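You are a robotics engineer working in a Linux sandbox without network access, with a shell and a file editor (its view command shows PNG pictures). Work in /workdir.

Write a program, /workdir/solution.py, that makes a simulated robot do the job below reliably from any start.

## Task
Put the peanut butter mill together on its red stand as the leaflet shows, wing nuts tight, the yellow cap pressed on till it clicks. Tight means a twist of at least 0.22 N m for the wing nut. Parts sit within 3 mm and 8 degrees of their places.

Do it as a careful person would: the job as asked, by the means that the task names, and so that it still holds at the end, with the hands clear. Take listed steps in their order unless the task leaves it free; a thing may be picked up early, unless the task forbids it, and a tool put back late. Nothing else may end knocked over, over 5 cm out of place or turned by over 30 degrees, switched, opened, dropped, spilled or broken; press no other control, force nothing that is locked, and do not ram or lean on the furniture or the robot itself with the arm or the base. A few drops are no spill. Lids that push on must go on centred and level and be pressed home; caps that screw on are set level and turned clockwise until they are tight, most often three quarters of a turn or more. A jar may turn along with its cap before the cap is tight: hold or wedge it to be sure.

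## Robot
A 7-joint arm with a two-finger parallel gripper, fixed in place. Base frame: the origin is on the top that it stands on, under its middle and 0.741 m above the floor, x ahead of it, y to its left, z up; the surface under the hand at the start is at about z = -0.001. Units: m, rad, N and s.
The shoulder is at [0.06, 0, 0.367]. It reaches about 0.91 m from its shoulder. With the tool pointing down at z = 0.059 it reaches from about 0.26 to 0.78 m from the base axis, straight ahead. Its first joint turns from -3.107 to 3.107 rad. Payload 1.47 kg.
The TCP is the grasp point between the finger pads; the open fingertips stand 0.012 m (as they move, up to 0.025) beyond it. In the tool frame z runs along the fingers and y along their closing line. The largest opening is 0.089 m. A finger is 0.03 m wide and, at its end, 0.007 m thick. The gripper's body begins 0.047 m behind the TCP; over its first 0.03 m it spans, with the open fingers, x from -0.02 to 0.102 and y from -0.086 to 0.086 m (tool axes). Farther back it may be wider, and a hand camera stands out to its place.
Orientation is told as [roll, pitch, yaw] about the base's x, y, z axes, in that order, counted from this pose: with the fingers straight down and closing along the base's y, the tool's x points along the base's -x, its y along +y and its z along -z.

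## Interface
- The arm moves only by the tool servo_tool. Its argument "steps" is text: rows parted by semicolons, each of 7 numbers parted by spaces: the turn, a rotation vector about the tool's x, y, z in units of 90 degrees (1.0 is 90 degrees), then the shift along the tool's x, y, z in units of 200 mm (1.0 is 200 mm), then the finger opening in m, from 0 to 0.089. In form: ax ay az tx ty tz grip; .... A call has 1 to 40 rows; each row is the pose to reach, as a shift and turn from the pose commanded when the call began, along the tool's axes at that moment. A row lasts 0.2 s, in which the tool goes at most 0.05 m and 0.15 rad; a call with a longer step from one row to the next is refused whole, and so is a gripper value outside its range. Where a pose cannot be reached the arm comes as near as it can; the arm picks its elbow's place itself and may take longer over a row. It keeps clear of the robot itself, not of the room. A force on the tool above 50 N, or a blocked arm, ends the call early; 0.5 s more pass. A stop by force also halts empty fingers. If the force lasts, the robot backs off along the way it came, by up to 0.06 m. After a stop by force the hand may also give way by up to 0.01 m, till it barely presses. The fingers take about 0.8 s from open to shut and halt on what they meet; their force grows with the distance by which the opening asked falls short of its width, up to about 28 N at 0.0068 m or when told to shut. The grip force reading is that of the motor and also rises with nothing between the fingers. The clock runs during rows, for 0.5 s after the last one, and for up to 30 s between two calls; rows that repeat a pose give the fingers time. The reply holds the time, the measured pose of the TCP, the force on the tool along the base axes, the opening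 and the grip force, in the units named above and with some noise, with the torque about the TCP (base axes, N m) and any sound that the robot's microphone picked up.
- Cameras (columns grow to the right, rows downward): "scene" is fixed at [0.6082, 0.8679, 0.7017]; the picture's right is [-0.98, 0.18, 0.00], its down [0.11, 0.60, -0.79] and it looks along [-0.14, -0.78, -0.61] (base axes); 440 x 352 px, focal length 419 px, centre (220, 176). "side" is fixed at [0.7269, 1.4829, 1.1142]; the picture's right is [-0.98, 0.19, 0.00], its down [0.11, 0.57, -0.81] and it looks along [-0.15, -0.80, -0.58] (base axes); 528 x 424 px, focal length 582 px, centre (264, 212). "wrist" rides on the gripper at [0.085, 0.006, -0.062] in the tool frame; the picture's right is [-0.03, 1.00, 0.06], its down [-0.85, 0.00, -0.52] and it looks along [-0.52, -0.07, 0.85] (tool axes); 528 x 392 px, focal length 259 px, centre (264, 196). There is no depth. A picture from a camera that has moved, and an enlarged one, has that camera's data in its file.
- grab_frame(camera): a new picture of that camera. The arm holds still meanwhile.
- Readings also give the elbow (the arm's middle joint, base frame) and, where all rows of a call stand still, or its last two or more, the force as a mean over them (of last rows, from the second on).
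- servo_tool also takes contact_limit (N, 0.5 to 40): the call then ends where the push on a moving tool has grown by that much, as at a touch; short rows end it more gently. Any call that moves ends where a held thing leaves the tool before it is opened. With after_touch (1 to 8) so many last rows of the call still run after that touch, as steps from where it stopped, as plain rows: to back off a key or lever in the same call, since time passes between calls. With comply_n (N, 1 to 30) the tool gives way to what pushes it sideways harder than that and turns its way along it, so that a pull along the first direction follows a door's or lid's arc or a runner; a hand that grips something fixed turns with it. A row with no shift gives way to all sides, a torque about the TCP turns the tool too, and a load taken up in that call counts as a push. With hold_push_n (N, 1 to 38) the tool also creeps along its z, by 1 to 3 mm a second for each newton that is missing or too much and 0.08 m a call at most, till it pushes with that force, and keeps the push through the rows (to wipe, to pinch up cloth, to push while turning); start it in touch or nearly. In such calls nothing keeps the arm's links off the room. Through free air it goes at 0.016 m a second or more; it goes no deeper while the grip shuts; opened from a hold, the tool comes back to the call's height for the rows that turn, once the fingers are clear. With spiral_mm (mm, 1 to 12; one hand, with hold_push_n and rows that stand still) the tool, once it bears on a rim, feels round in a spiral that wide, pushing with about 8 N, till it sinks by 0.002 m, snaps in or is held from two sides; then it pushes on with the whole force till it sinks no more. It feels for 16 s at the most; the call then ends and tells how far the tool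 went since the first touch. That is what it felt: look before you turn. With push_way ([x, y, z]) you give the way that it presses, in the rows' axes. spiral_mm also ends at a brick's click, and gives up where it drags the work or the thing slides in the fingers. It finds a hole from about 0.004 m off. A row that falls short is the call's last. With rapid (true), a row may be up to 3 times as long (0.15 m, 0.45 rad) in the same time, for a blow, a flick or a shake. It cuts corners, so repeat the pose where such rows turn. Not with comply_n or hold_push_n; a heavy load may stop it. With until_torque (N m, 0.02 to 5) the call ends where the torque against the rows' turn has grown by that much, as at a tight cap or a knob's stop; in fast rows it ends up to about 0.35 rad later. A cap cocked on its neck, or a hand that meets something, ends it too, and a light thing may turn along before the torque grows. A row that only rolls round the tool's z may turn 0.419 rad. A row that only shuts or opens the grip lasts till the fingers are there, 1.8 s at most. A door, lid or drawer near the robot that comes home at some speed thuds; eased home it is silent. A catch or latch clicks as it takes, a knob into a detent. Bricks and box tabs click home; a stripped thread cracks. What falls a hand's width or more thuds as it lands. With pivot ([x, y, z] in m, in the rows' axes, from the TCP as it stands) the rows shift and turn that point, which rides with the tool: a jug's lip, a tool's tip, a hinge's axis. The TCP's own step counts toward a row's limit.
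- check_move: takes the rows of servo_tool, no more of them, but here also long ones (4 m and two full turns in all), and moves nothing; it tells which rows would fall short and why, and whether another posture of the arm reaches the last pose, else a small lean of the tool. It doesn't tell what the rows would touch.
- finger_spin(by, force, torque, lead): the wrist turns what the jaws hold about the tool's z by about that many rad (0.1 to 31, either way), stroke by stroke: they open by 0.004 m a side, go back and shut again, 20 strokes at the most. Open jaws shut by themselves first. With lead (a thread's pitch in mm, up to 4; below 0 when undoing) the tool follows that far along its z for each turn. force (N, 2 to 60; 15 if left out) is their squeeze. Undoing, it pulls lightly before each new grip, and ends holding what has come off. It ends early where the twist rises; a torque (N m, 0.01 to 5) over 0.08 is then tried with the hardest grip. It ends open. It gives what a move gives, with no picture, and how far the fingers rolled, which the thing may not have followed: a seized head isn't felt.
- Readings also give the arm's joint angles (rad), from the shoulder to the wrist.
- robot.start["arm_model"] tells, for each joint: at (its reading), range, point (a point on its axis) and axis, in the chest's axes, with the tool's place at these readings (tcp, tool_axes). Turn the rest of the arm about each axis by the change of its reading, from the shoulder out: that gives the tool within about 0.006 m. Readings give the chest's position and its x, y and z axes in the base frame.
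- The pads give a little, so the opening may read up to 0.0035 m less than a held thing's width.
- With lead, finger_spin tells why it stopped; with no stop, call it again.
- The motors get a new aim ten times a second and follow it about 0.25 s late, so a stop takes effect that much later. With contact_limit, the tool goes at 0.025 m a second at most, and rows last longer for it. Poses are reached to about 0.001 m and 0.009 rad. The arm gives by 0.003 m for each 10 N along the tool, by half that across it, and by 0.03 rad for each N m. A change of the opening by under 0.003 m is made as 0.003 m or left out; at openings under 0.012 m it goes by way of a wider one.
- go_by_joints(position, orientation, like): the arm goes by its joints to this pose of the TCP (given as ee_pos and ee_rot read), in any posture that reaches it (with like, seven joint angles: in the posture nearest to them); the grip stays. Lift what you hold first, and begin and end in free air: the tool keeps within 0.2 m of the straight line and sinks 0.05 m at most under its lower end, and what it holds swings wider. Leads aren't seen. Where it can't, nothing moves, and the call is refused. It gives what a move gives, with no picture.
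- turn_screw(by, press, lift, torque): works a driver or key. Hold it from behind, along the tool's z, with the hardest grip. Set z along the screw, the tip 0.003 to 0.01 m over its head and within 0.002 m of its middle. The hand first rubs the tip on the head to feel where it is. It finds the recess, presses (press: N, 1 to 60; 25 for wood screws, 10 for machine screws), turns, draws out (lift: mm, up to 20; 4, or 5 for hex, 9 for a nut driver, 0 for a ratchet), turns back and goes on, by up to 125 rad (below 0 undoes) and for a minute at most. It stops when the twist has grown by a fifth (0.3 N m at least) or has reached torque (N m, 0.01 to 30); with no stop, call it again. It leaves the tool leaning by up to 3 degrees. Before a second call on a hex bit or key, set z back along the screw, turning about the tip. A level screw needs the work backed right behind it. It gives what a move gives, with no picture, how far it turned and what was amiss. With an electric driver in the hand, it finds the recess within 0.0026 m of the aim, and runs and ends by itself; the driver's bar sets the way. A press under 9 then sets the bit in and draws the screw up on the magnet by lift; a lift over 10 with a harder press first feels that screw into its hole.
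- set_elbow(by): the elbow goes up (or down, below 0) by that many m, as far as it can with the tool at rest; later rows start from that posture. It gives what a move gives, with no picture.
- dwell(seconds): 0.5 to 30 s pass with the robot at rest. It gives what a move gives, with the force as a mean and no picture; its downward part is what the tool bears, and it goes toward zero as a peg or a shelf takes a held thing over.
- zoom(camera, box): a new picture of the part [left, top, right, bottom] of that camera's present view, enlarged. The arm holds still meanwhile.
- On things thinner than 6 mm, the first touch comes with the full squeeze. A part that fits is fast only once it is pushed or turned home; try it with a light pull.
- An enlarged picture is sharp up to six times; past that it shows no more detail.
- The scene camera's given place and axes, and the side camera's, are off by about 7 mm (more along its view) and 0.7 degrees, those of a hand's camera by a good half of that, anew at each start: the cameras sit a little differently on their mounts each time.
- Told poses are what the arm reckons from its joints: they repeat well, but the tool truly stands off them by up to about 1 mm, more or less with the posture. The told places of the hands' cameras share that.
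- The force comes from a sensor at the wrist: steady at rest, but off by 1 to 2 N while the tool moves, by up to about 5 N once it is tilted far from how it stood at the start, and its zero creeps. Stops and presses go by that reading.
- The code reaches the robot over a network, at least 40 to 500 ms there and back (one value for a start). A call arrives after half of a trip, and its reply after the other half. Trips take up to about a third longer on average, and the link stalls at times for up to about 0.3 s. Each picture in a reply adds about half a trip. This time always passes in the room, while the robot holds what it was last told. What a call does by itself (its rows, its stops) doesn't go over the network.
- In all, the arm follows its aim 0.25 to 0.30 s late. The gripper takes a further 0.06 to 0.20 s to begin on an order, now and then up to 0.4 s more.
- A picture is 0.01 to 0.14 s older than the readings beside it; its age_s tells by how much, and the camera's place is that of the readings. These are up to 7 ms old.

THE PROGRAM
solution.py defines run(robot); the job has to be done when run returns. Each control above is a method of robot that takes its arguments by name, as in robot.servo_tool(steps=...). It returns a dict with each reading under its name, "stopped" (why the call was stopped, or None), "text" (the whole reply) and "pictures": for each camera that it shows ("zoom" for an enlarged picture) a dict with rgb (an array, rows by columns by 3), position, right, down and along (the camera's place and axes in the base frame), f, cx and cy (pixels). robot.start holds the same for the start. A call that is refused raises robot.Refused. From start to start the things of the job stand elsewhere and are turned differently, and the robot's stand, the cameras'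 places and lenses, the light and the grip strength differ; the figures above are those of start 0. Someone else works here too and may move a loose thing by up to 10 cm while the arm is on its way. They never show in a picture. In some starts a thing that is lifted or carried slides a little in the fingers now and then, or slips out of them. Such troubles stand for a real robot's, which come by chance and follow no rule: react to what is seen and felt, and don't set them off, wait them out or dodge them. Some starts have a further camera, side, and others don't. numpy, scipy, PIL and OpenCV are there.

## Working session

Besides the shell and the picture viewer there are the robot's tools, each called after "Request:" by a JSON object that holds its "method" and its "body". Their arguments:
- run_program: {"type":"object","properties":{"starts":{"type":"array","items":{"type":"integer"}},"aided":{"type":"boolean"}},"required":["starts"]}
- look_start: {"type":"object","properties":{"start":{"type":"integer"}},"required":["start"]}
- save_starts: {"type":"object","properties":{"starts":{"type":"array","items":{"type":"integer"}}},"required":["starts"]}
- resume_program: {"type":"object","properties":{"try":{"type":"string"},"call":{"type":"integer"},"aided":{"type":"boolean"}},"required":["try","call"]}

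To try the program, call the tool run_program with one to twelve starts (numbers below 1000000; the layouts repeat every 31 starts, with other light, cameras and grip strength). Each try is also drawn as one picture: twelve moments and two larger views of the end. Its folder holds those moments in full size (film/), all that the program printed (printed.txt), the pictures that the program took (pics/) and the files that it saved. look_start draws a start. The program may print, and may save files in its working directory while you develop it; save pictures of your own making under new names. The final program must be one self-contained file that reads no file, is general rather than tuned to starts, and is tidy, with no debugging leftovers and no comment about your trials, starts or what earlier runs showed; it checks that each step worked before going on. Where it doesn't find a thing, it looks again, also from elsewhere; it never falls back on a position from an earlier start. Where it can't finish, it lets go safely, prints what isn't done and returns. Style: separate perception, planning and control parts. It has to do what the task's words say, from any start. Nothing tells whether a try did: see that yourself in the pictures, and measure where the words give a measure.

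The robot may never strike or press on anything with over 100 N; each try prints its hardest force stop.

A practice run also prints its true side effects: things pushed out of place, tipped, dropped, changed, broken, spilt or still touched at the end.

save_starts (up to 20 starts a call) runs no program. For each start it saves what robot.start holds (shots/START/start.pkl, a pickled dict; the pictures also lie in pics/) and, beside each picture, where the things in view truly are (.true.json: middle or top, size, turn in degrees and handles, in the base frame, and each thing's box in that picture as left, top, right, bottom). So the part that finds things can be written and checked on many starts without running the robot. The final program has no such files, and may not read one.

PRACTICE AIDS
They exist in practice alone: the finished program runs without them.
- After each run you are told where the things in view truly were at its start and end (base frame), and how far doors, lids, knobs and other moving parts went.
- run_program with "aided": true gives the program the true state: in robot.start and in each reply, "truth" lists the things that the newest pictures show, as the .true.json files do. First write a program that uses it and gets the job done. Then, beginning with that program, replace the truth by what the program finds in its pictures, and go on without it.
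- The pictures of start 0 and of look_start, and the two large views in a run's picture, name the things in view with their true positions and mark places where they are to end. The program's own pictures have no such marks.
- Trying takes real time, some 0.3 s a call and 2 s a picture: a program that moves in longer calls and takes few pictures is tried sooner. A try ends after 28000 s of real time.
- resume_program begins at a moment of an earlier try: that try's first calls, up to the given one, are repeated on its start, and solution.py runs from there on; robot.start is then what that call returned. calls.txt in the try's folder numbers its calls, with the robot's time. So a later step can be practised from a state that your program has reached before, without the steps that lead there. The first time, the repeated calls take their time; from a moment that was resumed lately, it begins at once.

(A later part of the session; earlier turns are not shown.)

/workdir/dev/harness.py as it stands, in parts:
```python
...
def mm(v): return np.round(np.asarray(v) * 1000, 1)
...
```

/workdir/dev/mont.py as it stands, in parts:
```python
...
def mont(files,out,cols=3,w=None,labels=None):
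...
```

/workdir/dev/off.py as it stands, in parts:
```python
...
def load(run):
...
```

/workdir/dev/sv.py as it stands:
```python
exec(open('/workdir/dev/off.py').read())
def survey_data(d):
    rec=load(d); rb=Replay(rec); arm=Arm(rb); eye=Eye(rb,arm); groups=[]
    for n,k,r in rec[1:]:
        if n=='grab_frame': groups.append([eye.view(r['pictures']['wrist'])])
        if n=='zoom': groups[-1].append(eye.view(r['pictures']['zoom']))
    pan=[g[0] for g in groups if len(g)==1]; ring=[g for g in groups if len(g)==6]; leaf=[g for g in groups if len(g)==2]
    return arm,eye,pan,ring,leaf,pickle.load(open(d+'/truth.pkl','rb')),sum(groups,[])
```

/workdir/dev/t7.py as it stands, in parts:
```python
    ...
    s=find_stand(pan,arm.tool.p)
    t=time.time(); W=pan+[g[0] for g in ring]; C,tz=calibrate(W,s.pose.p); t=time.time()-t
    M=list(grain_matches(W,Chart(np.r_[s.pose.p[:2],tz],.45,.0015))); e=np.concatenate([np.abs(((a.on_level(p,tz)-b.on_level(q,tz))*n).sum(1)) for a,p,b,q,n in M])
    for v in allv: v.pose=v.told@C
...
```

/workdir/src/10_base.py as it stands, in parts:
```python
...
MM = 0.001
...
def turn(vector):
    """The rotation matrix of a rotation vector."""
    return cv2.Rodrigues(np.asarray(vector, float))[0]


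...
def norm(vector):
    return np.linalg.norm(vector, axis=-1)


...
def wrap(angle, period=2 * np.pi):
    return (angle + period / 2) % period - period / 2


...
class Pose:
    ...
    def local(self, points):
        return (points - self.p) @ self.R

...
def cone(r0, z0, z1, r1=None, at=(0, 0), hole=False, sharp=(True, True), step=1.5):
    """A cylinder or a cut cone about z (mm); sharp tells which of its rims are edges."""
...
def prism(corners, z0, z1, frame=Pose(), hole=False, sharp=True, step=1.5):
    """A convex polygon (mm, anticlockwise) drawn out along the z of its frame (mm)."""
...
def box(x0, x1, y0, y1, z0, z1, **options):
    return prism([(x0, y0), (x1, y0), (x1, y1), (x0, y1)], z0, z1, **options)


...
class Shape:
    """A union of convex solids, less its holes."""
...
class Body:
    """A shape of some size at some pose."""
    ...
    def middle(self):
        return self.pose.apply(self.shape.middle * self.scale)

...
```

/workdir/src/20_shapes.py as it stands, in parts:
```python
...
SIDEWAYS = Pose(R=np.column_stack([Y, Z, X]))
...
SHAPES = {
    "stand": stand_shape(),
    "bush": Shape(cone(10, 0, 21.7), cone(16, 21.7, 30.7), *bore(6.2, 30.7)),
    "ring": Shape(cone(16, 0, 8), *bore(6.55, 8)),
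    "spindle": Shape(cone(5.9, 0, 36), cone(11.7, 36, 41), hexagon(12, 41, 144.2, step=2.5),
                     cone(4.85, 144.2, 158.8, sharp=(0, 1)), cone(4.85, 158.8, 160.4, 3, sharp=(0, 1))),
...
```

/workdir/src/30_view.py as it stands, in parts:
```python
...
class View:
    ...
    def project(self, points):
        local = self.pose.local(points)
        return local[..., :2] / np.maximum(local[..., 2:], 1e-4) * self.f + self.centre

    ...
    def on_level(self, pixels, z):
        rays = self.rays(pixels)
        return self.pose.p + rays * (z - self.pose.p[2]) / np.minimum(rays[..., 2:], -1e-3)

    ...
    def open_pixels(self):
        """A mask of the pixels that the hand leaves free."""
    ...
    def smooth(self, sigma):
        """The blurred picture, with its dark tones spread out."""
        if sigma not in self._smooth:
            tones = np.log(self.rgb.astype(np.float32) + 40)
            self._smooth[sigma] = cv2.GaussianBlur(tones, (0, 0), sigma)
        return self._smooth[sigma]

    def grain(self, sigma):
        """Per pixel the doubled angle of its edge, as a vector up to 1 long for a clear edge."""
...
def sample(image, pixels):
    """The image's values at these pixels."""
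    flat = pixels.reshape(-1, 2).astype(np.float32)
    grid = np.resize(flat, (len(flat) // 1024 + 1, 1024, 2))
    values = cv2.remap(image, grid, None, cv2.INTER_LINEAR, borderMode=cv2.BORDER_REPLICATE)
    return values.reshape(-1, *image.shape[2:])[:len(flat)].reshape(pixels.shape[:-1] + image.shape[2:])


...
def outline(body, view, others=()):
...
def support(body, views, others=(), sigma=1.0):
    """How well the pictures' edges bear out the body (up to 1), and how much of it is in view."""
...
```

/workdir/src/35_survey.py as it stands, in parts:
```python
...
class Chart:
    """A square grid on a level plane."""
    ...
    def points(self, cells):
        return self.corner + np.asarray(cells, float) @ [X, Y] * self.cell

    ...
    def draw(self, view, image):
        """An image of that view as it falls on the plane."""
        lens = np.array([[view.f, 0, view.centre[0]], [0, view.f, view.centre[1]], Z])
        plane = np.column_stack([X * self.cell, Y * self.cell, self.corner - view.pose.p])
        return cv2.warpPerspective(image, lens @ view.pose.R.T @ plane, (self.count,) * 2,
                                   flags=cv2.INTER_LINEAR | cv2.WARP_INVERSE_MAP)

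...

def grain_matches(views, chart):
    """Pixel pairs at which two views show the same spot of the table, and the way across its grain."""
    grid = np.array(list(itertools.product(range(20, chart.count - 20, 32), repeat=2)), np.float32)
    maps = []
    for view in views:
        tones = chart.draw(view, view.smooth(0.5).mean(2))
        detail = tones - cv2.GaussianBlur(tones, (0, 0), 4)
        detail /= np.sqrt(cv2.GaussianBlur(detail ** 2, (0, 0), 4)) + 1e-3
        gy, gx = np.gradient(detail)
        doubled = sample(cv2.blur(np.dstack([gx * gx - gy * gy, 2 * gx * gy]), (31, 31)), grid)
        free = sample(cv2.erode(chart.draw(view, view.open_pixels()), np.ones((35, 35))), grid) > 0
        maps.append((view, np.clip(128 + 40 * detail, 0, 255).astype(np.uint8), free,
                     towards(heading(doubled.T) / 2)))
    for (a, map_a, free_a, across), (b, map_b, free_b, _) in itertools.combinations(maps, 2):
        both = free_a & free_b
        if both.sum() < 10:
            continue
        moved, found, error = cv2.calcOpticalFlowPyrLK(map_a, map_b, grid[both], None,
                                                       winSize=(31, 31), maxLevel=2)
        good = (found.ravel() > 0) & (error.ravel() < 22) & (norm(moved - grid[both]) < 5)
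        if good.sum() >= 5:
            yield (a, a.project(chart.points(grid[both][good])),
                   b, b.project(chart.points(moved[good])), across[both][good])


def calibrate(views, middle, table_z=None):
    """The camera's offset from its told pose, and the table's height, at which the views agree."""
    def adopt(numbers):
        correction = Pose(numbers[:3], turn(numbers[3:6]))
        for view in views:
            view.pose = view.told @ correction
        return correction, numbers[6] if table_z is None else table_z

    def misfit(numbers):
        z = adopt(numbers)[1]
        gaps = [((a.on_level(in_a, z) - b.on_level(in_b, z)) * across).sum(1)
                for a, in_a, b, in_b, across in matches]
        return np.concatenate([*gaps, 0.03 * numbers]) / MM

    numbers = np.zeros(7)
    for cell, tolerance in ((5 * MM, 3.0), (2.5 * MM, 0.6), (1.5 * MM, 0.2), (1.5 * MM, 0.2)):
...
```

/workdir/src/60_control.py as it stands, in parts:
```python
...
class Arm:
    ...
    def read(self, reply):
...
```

```bash
cd /workdir && python3 - <<'E'
s=open('src/35_survey.py').read()
a=s.index('def grain_matches')
s=s[:a]+'''def grain_matches(views, chart):
    """Pairs of views, with the pixels at which both show the same spots of the table's grain."""
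    grid = np.array(list(itertools.product(range(20, chart.count - 20, 32), repeat=2)), np.float32)
    maps = []
    for view in views:
        tones = chart.draw(view, view.smooth(0.5).mean(2))
        detail = tones - cv2.GaussianBlur(tones, (0, 0), 4)
        detail /= np.sqrt(cv2.GaussianBlur(detail ** 2, (0, 0), 4)) + 1e-3
        free = sample(cv2.erode(chart.draw(view, view.open_pixels()), np.ones((35, 35))), grid) > 0
        maps.append((view, np.clip(128 + 40 * detail, 0, 255).astype(np.uint8), free))
    for (a, map_a, free_a), (b, map_b, free_b) in itertools.combinations(maps, 2):
        cells = grid[free_a & free_b]
        if len(cells) < 10:
            continue
        moved, found, error = cv2.calcOpticalFlowPyrLK(map_a, map_b, cells, None, winSize=(31, 31), maxLevel=2)
        good = (found.ravel() > 0) & (error.ravel() < 22)
        if good.sum() >= 5:
            yield a, a.project(chart.points(cells[good])), b, b.project(chart.points(moved[good]))


def calibrate(views, middle, table_z=None):
    """The camera's offset from its told pose, and the table's height, at which the views agree."""
    def adopt(numbers):
        correction = Pose(numbers[:3], turn(numbers[3:6]))
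        for view in views:
            view.pose = view.told @ correction
        return correction, numbers[6] if table_z is None else table_z

    def misfit(numbers):
        z = adopt(numbers)[1]
        gaps = [(a.on_level(in_a, z) - b.on_level(in_b, z))[:, :2].ravel() for a, in_a, b, in_b in matches]
        return np.concatenate([*gaps, 0.03 * numbers]) / MM

    numbers = np.zeros(7)
    for cell, tolerance in ((4 * MM, 2.0), (2.5 * MM, 0.6), (1.5 * MM, 0.3), (1.5 * MM, 0.3)):
        matches = list(grain_matches(views, Chart(np.r_[middle[:2], adopt(numbers)[1]], 0.45, cell)))
        numbers = least_squares(misfit, numbers, loss="cauchy", f_scale=tolerance, x_scale=MM).x
    return adopt(numbers)


'''
open('src/35_survey.py','w').write(s)
s=open('dev/t7.py').read()
s=s.replace("np.abs(((a.on_level(p,tz)-b.on_level(q,tz))*n).sum(1)) for a,p,b,q,n in M","norm(a.on_level(p,tz)-b.on_level(q,tz)) for a,p,b,q in M")
s=s.replace("C,tz=calibrate(W,s.pose.p)","C,tz=calibrate(W,s.pose.p,np.mean([[t['foot_top_z'][1]-t['size'][2],t['centre'][2]-t['size'][2]/2] for t in T if t['tilt']==0 and t['name']!='mill spindle']))")
open('dev/t7.py','w').write(s)
E
python3 dev/t7.py 010
cat >> dev/sv.py <<'E'
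def calibrated(d):
    arm,eye,pan,ring,leaf,T,allv=survey_data(d)
    cp,cR,tz,sp,sR,sc=pickle.load(open(d+'/cal.pkl','rb')); eye.correction=Pose(cp,cR)
    for v in allv: v.pose=v.told@eye.correction
    return arm,eye,pan,ring,leaf,T,Body(SHAPES['stand'],Pose(sp,sR),sc)
E
cat > dev/t8.py <<'E'
exec(open('dev/sv.py').read())
ims=[];im2=[]
for d in sorted(glob.glob('runs/010*')):
    arm,eye,pan,ring,leaf,T,s=calibrated(d)
    L=[t for t in T if t['name']=='leaflet'][0]; C=s.pose.local(np.array([t['centre'] for t in T if t is not L]))
    print(d[5:],s.pose.local(np.array(L['centre'])),mm(L['size']),round(np.degrees(wrap(np.radians(L['yaw'])-s.pose.yaw))),L['tilt'],round(s.scale,3),'parts',C.min(0)[:2],C.max(0)[:2],'base',s.pose.local(np.zeros(3))[:2])
    if leaf: ims.append(leaf[0][1].rgb[::-1,::-1,::-1].copy())
    ch=Chart(s.pose.p,.75,.003); st=[]
    for v in [g[0] for g in ring]+pan:
        o=ch.draw(v,v.rgb).astype(np.float32); o[ch.draw(v,v.open_pixels())==0]=np.nan; st.append(o)
    im2.append(np.nan_to_num(np.nanmedian(st,0)).astype(np.uint8)[::-1,:,::-1].copy())
mont(ims,'v/a.png',4); mont(im2,'v/b.png',4)
E
python3 dev/t8.py 2>/dev/null
```

```text
010_start0 t [-0.7 -0.8  4.1] r [ 2.6  9.1 -1.6] tz -0.8 true -1.0 [] 2949 0.51 sc 0.980 0.979 true 0.979 z -0.6 sup 0.85 scatter 0.32 1.2
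010_start11 t [-3.   0.1 -1.9] r [-2.1 -1.4 -1.2] tz -2.5 true -3.0 -2.3 3334 0.64 sc 0.949 0.948 true 0.948 z -2.5 sup 0.86 scatter 0.26 1.5
010_start12 t [ 2.3 -4.7  5.6] r [3.5 4.5 7.9] tz -1.7 true -2.0 [] 3523 0.82 sc 0.935 0.935 true 0.935 z -1.6 sup 0.70 scatter 1.01 1.5
010_start19 t [ 0.  -2.6  2.8] r [ 3.   1.5 -3.1] tz -1.8 true -2.0 -1.7 5606 0.55 sc 0.943 0.942 true 0.941 z -2.0 sup 0.86 scatter 0.34 1.3
010_start22 t [ 3.3  0.1 -2. ] r [-1.1  2.1 -3.4] tz -3.6 true -4.0 -3.8 1977 0.5 sc 0.967 0.966 true 0.966 z -3.7 sup 0.84 scatter 0.18 1.0
010_start23 t [0.3 4.4 8.4] r [10.1  6.3  0.4] tz -3.6 true -4.0 [] 2513 0.8 sc 0.948 0.947 true 0.948 z -3.4 sup 0.83 scatter 0.52 1.2
010_start25 t [ 0.9 -3.4 -5.9] r [ 2.3 -3.3  0.6] tz -3.7 true -4.0 [] 5833 0.96 sc 0.927 0.926 true 0.923 z -3.6 sup 0.83 scatter 0.4 1.7
010_start28 t [ 1.7 -0.5  0.8] r [ 0.4 -0.5 -3.1] tz -0.9 true -1.0 -1.3 3062 0.88 sc 0.934 0.935 true 0.935 z -1.1 sup 0.83 scatter 0.29 1.4
010_start3 t [-1.5 -4.4 -1.5] r [-0.8  3.9  0.2] tz -2.0 true -2.0 -2.2 3315 0.79 sc 0.977 0.978 true 0.979 z -2.4 sup 0.81 scatter 0.17 1.5
010_start4 t [-2.6 -1.6 -0.9] r [-7.2  5.2  6.8] tz -2.4 true -2.1 -2.4 3480 0.68 sc 0.960 0.961 true 0.960 z -2.5 sup 0.86 scatter 0.35 1.4
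010_start7 t [ 0.  -1.3 -3.1] r [-0.2 -1.6 -6.5] tz -4.7 true -5.0 [] 2814 0.94 sc 0.970 0.968 true 0.966 z -4.4 sup 0.84 scatter 0.34 1.2
010_start9 t [-3.3 -2.  -1.6] r [ 7.9 -3.4 -3. ] tz -8.2 true -8.1 [] 3321 0.62 sc 0.995 0.995 true 0.998 z -7.8 sup 0.84 scatter 0.22 1.4
010_start0 [0.05 0.36 0.13] [414. 190. 262.] 0 0 0.98 parts [-0.35 -0.28] [0.31 0.22] base [ 0.4  -0.28]
010_start11 [0.01 0.36 0.14] [432. 198. 273.] -2 0 0.949 parts [-0.44 -0.2 ] [0.28 0.21] base [ 0.37 -0.31]
010_start12 [0.07 0.3  0.14] [436. 200. 275.] 0 0 0.935 parts [-0.39 -0.17] [0.32 0.24] base [ 0.27 -0.31]
010_start19 [-0.02  0.36  0.13] [399. 183. 252.] 0 0 0.943 parts [-0.3  -0.25] [0.26 0.19] base [-0.53  0.06]
010_start22 [0.05 0.36 0.13] [407. 186. 257.] -1 0 0.967 parts [-0.33 -0.23] [0.37 0.19] base [ 0.48 -0.27]
010_start23 [0.05 0.34 0.13] [405. 186. 256.] 4 0 0.948 parts [-0.34 -0.17] [0.31 0.21] base [ 0.32 -0.29]
010_start25 [-0.03  0.35  0.14] [449. 206. 284.] 3 0 0.927 parts [-0.37 -0.28] [0.31 0.14] base [-0.48  0.22]
010_start28 [-0.1   0.37  0.13] [404. 185. 255.] -1 0 0.934 parts [-0.4  -0.22] [0.36 0.16] base [ 0.36 -0.22]
010_start3 [0.05 0.33 0.14] [429. 197. 271.] -4 0 0.977 parts [-0.39 -0.23] [0.34 0.23] base [ 0.33 -0.26]
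010_start4 [-0.    0.35  0.13] [423. 194. 267.] -1 0 0.96 parts [-0.35 -0.27] [0.4  0.17] base [ 0.5  -0.17]
010_start7 [-0.09  0.35  0.14] [439. 201. 277.] 6 0 0.97 parts [-0.39 -0.25] [0.39 0.2 ] base [ 0.38 -0.21]
010_start9 [0.05 0.36 0.13] [408. 187. 258.] -3 0 0.995 parts [-0.4  -0.15] [0.31 0.2 ] base [ 0.3  -0.29]
```

View /workdir/v/a.png

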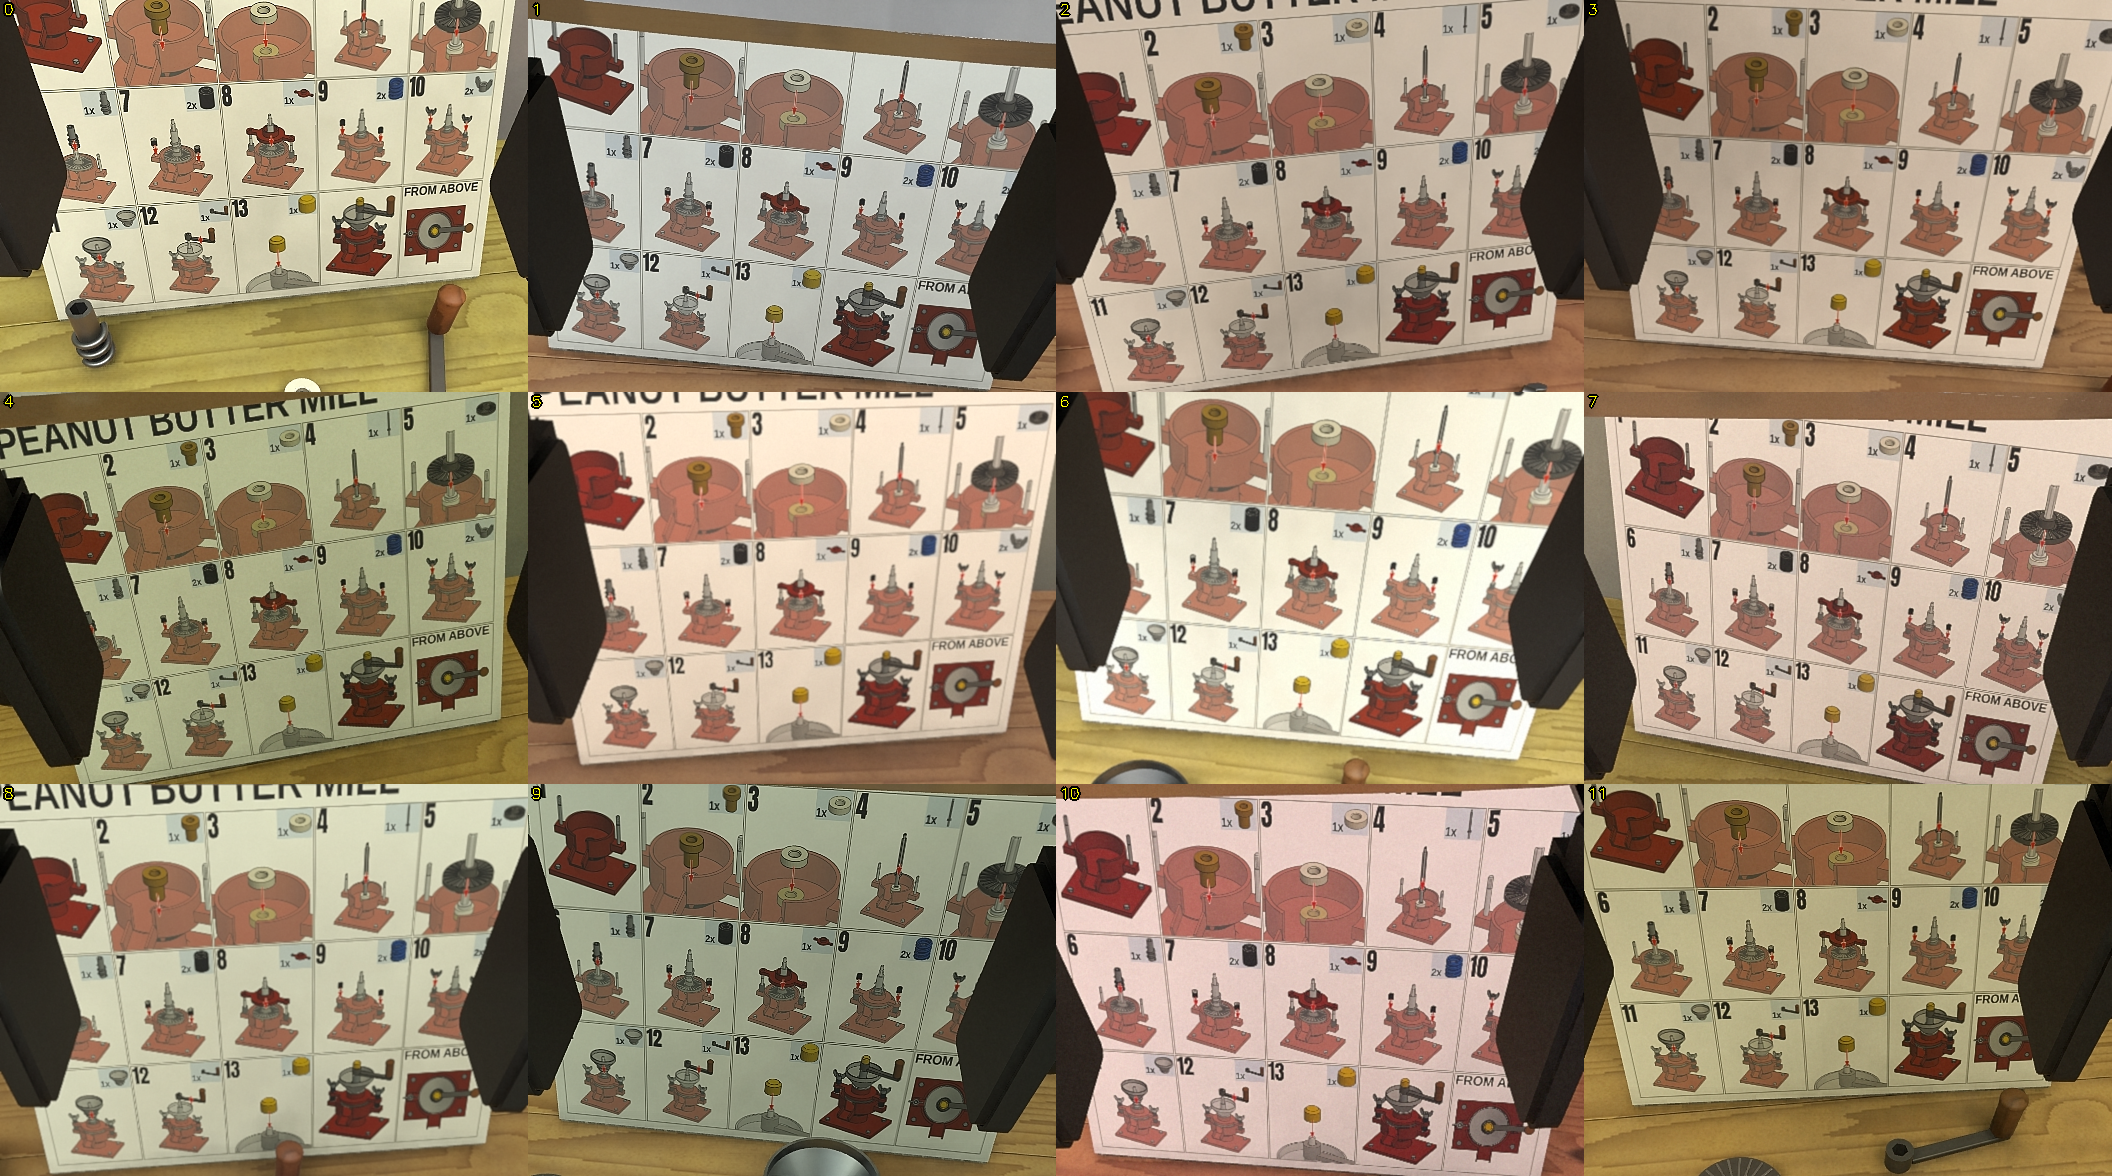

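View /workdir/v/b.png

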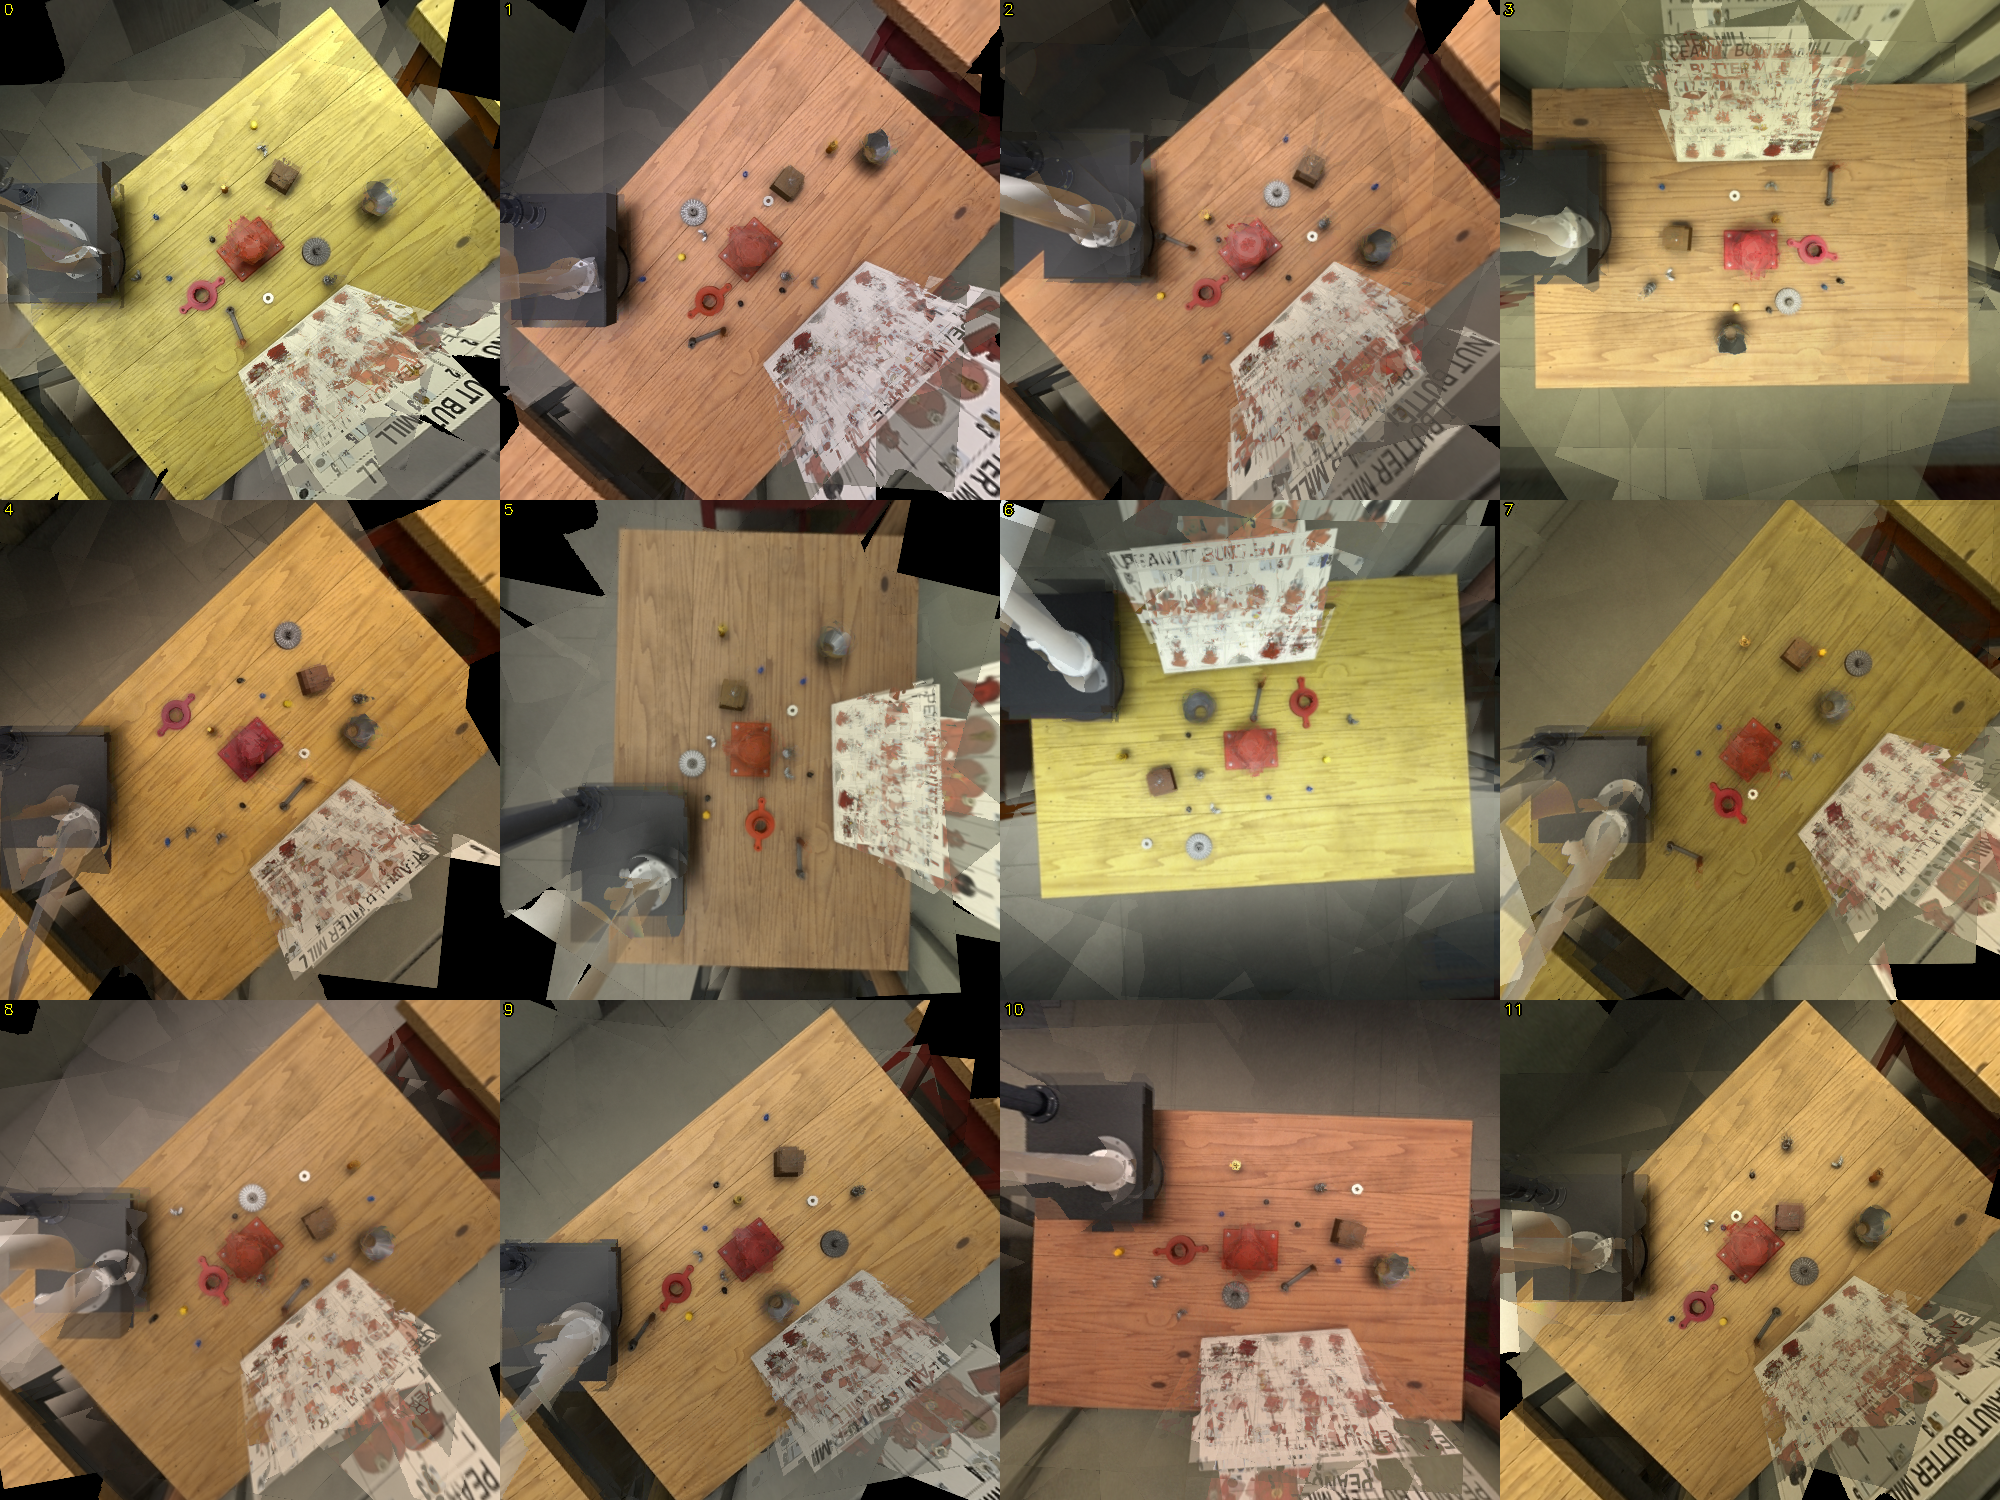

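```bash
cd /workdir && cat > dev/t9.py <<'E'
exec(open('dev/sv.py').read())
ims=[]
for d in ['runs/010_start25','runs/010_start4']:
    arm,eye,pan,ring,leaf,T,s=calibrated(d)
    L=[t for t in T if t['name']=='leaflet'][0]; k=L['size'][0]/.42
    F=Pose(np.r_[L['centre'][:2],s.pose.p[2]],turn(Z*np.radians(L['yaw'])))
    W=pan+[g[0] for g in ring]
    res=[]
    for y0 in range(-100,-85,3):
      for y1 in range(0,96,4):
        sh=Shape(prism([(y0,0),(y0+2,0),(y1+2,265),(y1,265.5)],-210,210,SIDEWAYS,step=10))
        res.append((round(support(Body(sh,F,k),W)[0],2),y0,y1))
    print(sorted(res)[-3:]); _,y0,y1=max(res)
    sh=Shape(prism([(y0,0),(96,0),(y1,265.5)],-210,210,SIDEWAYS,step=10))
    base=Body(Shape(box(-190,140,-150,150,70,100,step=10),cone(125,-10,70,step=10)),Pose())
    ims+=[draw([Body(sh,F,k),base],v,1.25,False) for v in [W[i] for i in (4,5,7)]]
mont(ims,'v/a.png',3)
E
python3 dev/t9.py
```

```text
[(np.float64(0.95), -97, 56), (np.float64(0.95), -94, 56), (np.float64(0.96), -94, 52)]
[(np.float64(0.9), -91, 52), (np.float64(0.92), -97, 52), (np.float64(0.92), -94, 52)]
```

View /workdir/v/a.png

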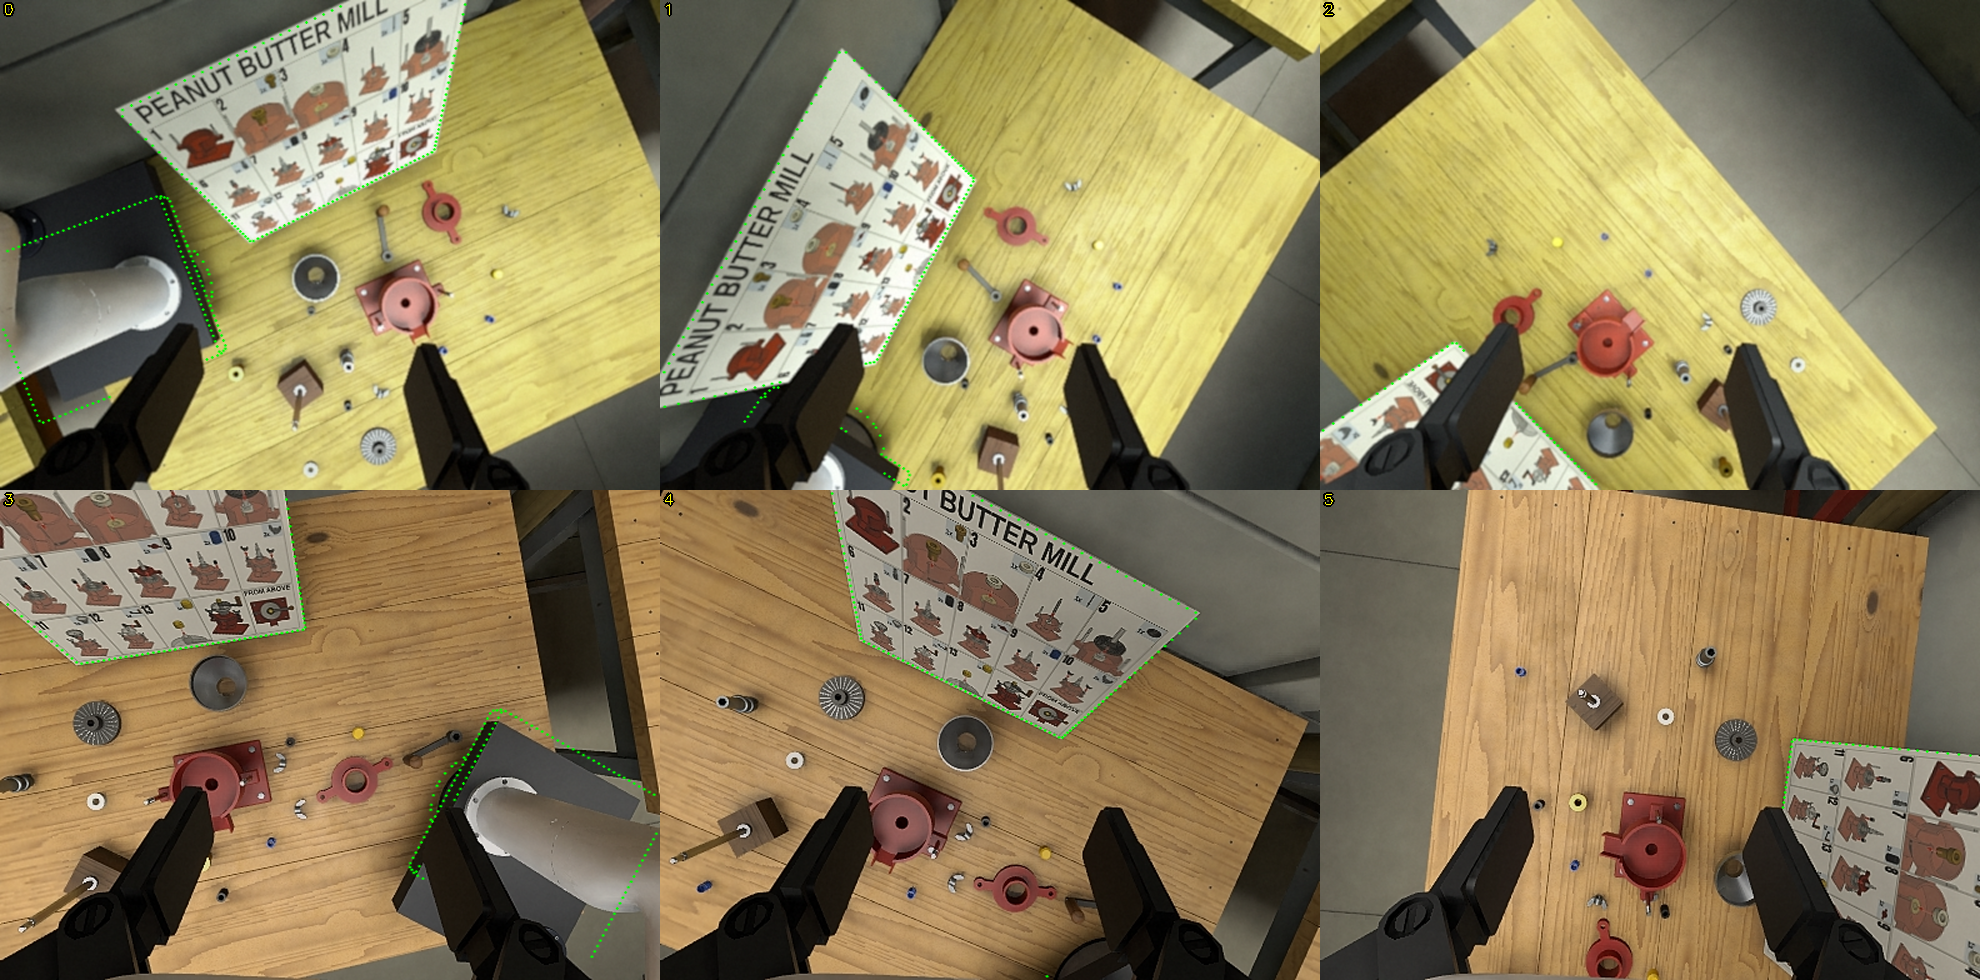

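```bash
cd /workdir && cat > dev/t9.py <<'E'
exec(open('dev/sv.py').read())
ims=[]
for d in sorted(glob.glob('runs/010*'))[::2]:
    arm,eye,pan,ring,leaf,T,s=calibrated(d)
    W=pan+[g[0] for g in ring]
    x=np.array([-180,125,-140,260,60,100,130.])
    def mk(x): return Body(Shape(box(*x[:6],step=10),cone(x[6],s.pose.p[2]*1000,12+s.pose.p[2]*1000,step=5)),Pose())
    for it in range(2):
        for k in (1,2,3,0,4,6):
            c=[x+np.eye(7)[k]*dd for dd in (np.arange(-40,41,5) if it==0 else np.arange(-4,5,2)) if k!=4 or x[4]+dd<90]
            x=max(c,key=lambda x:support(mk(x),W)[0])
    print(d,x,support(mk(x),W))
    v=max(W,key=lambda v:outline(mk(x),v).share); ims.append(draw([mk(x)],v,1.25,False))
mont(ims,'v/a.png',3)
E
timeout 550 python3 dev/t9.py
```

```text
runs/010_start0 [-136.  135. -130.  216.   64.  100.  117.] (np.float64(0.7694985974019909), np.float64(0.33270092888579467))
runs/010_start12 [-136.  135. -130.  218.   62.  100.  120.] (np.float64(0.7222088371676996), np.float64(0.4929730950799549))
runs/010_start22 [-140.  139. -130.  218.   81.  100.  111.] (np.float64(0.7944426918046263), np.float64(0.2946103306910894))
runs/010_start25 [-140.  135. -130.  218.   67.  100.  117.] (np.float64(0.7572838051574133), np.float64(0.43883736399013035))
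runs/010_start3 [-136.  137. -130.  216.   65.  100.  120.] (np.float64(0.7572307689465992), np.float64(0.41827508100744293))
runs/010_start7 [-138.  137. -128.  218.   65.  100.  112.] (np.float64(0.8080229804455967), np.float64(0.3827843526643292))
```

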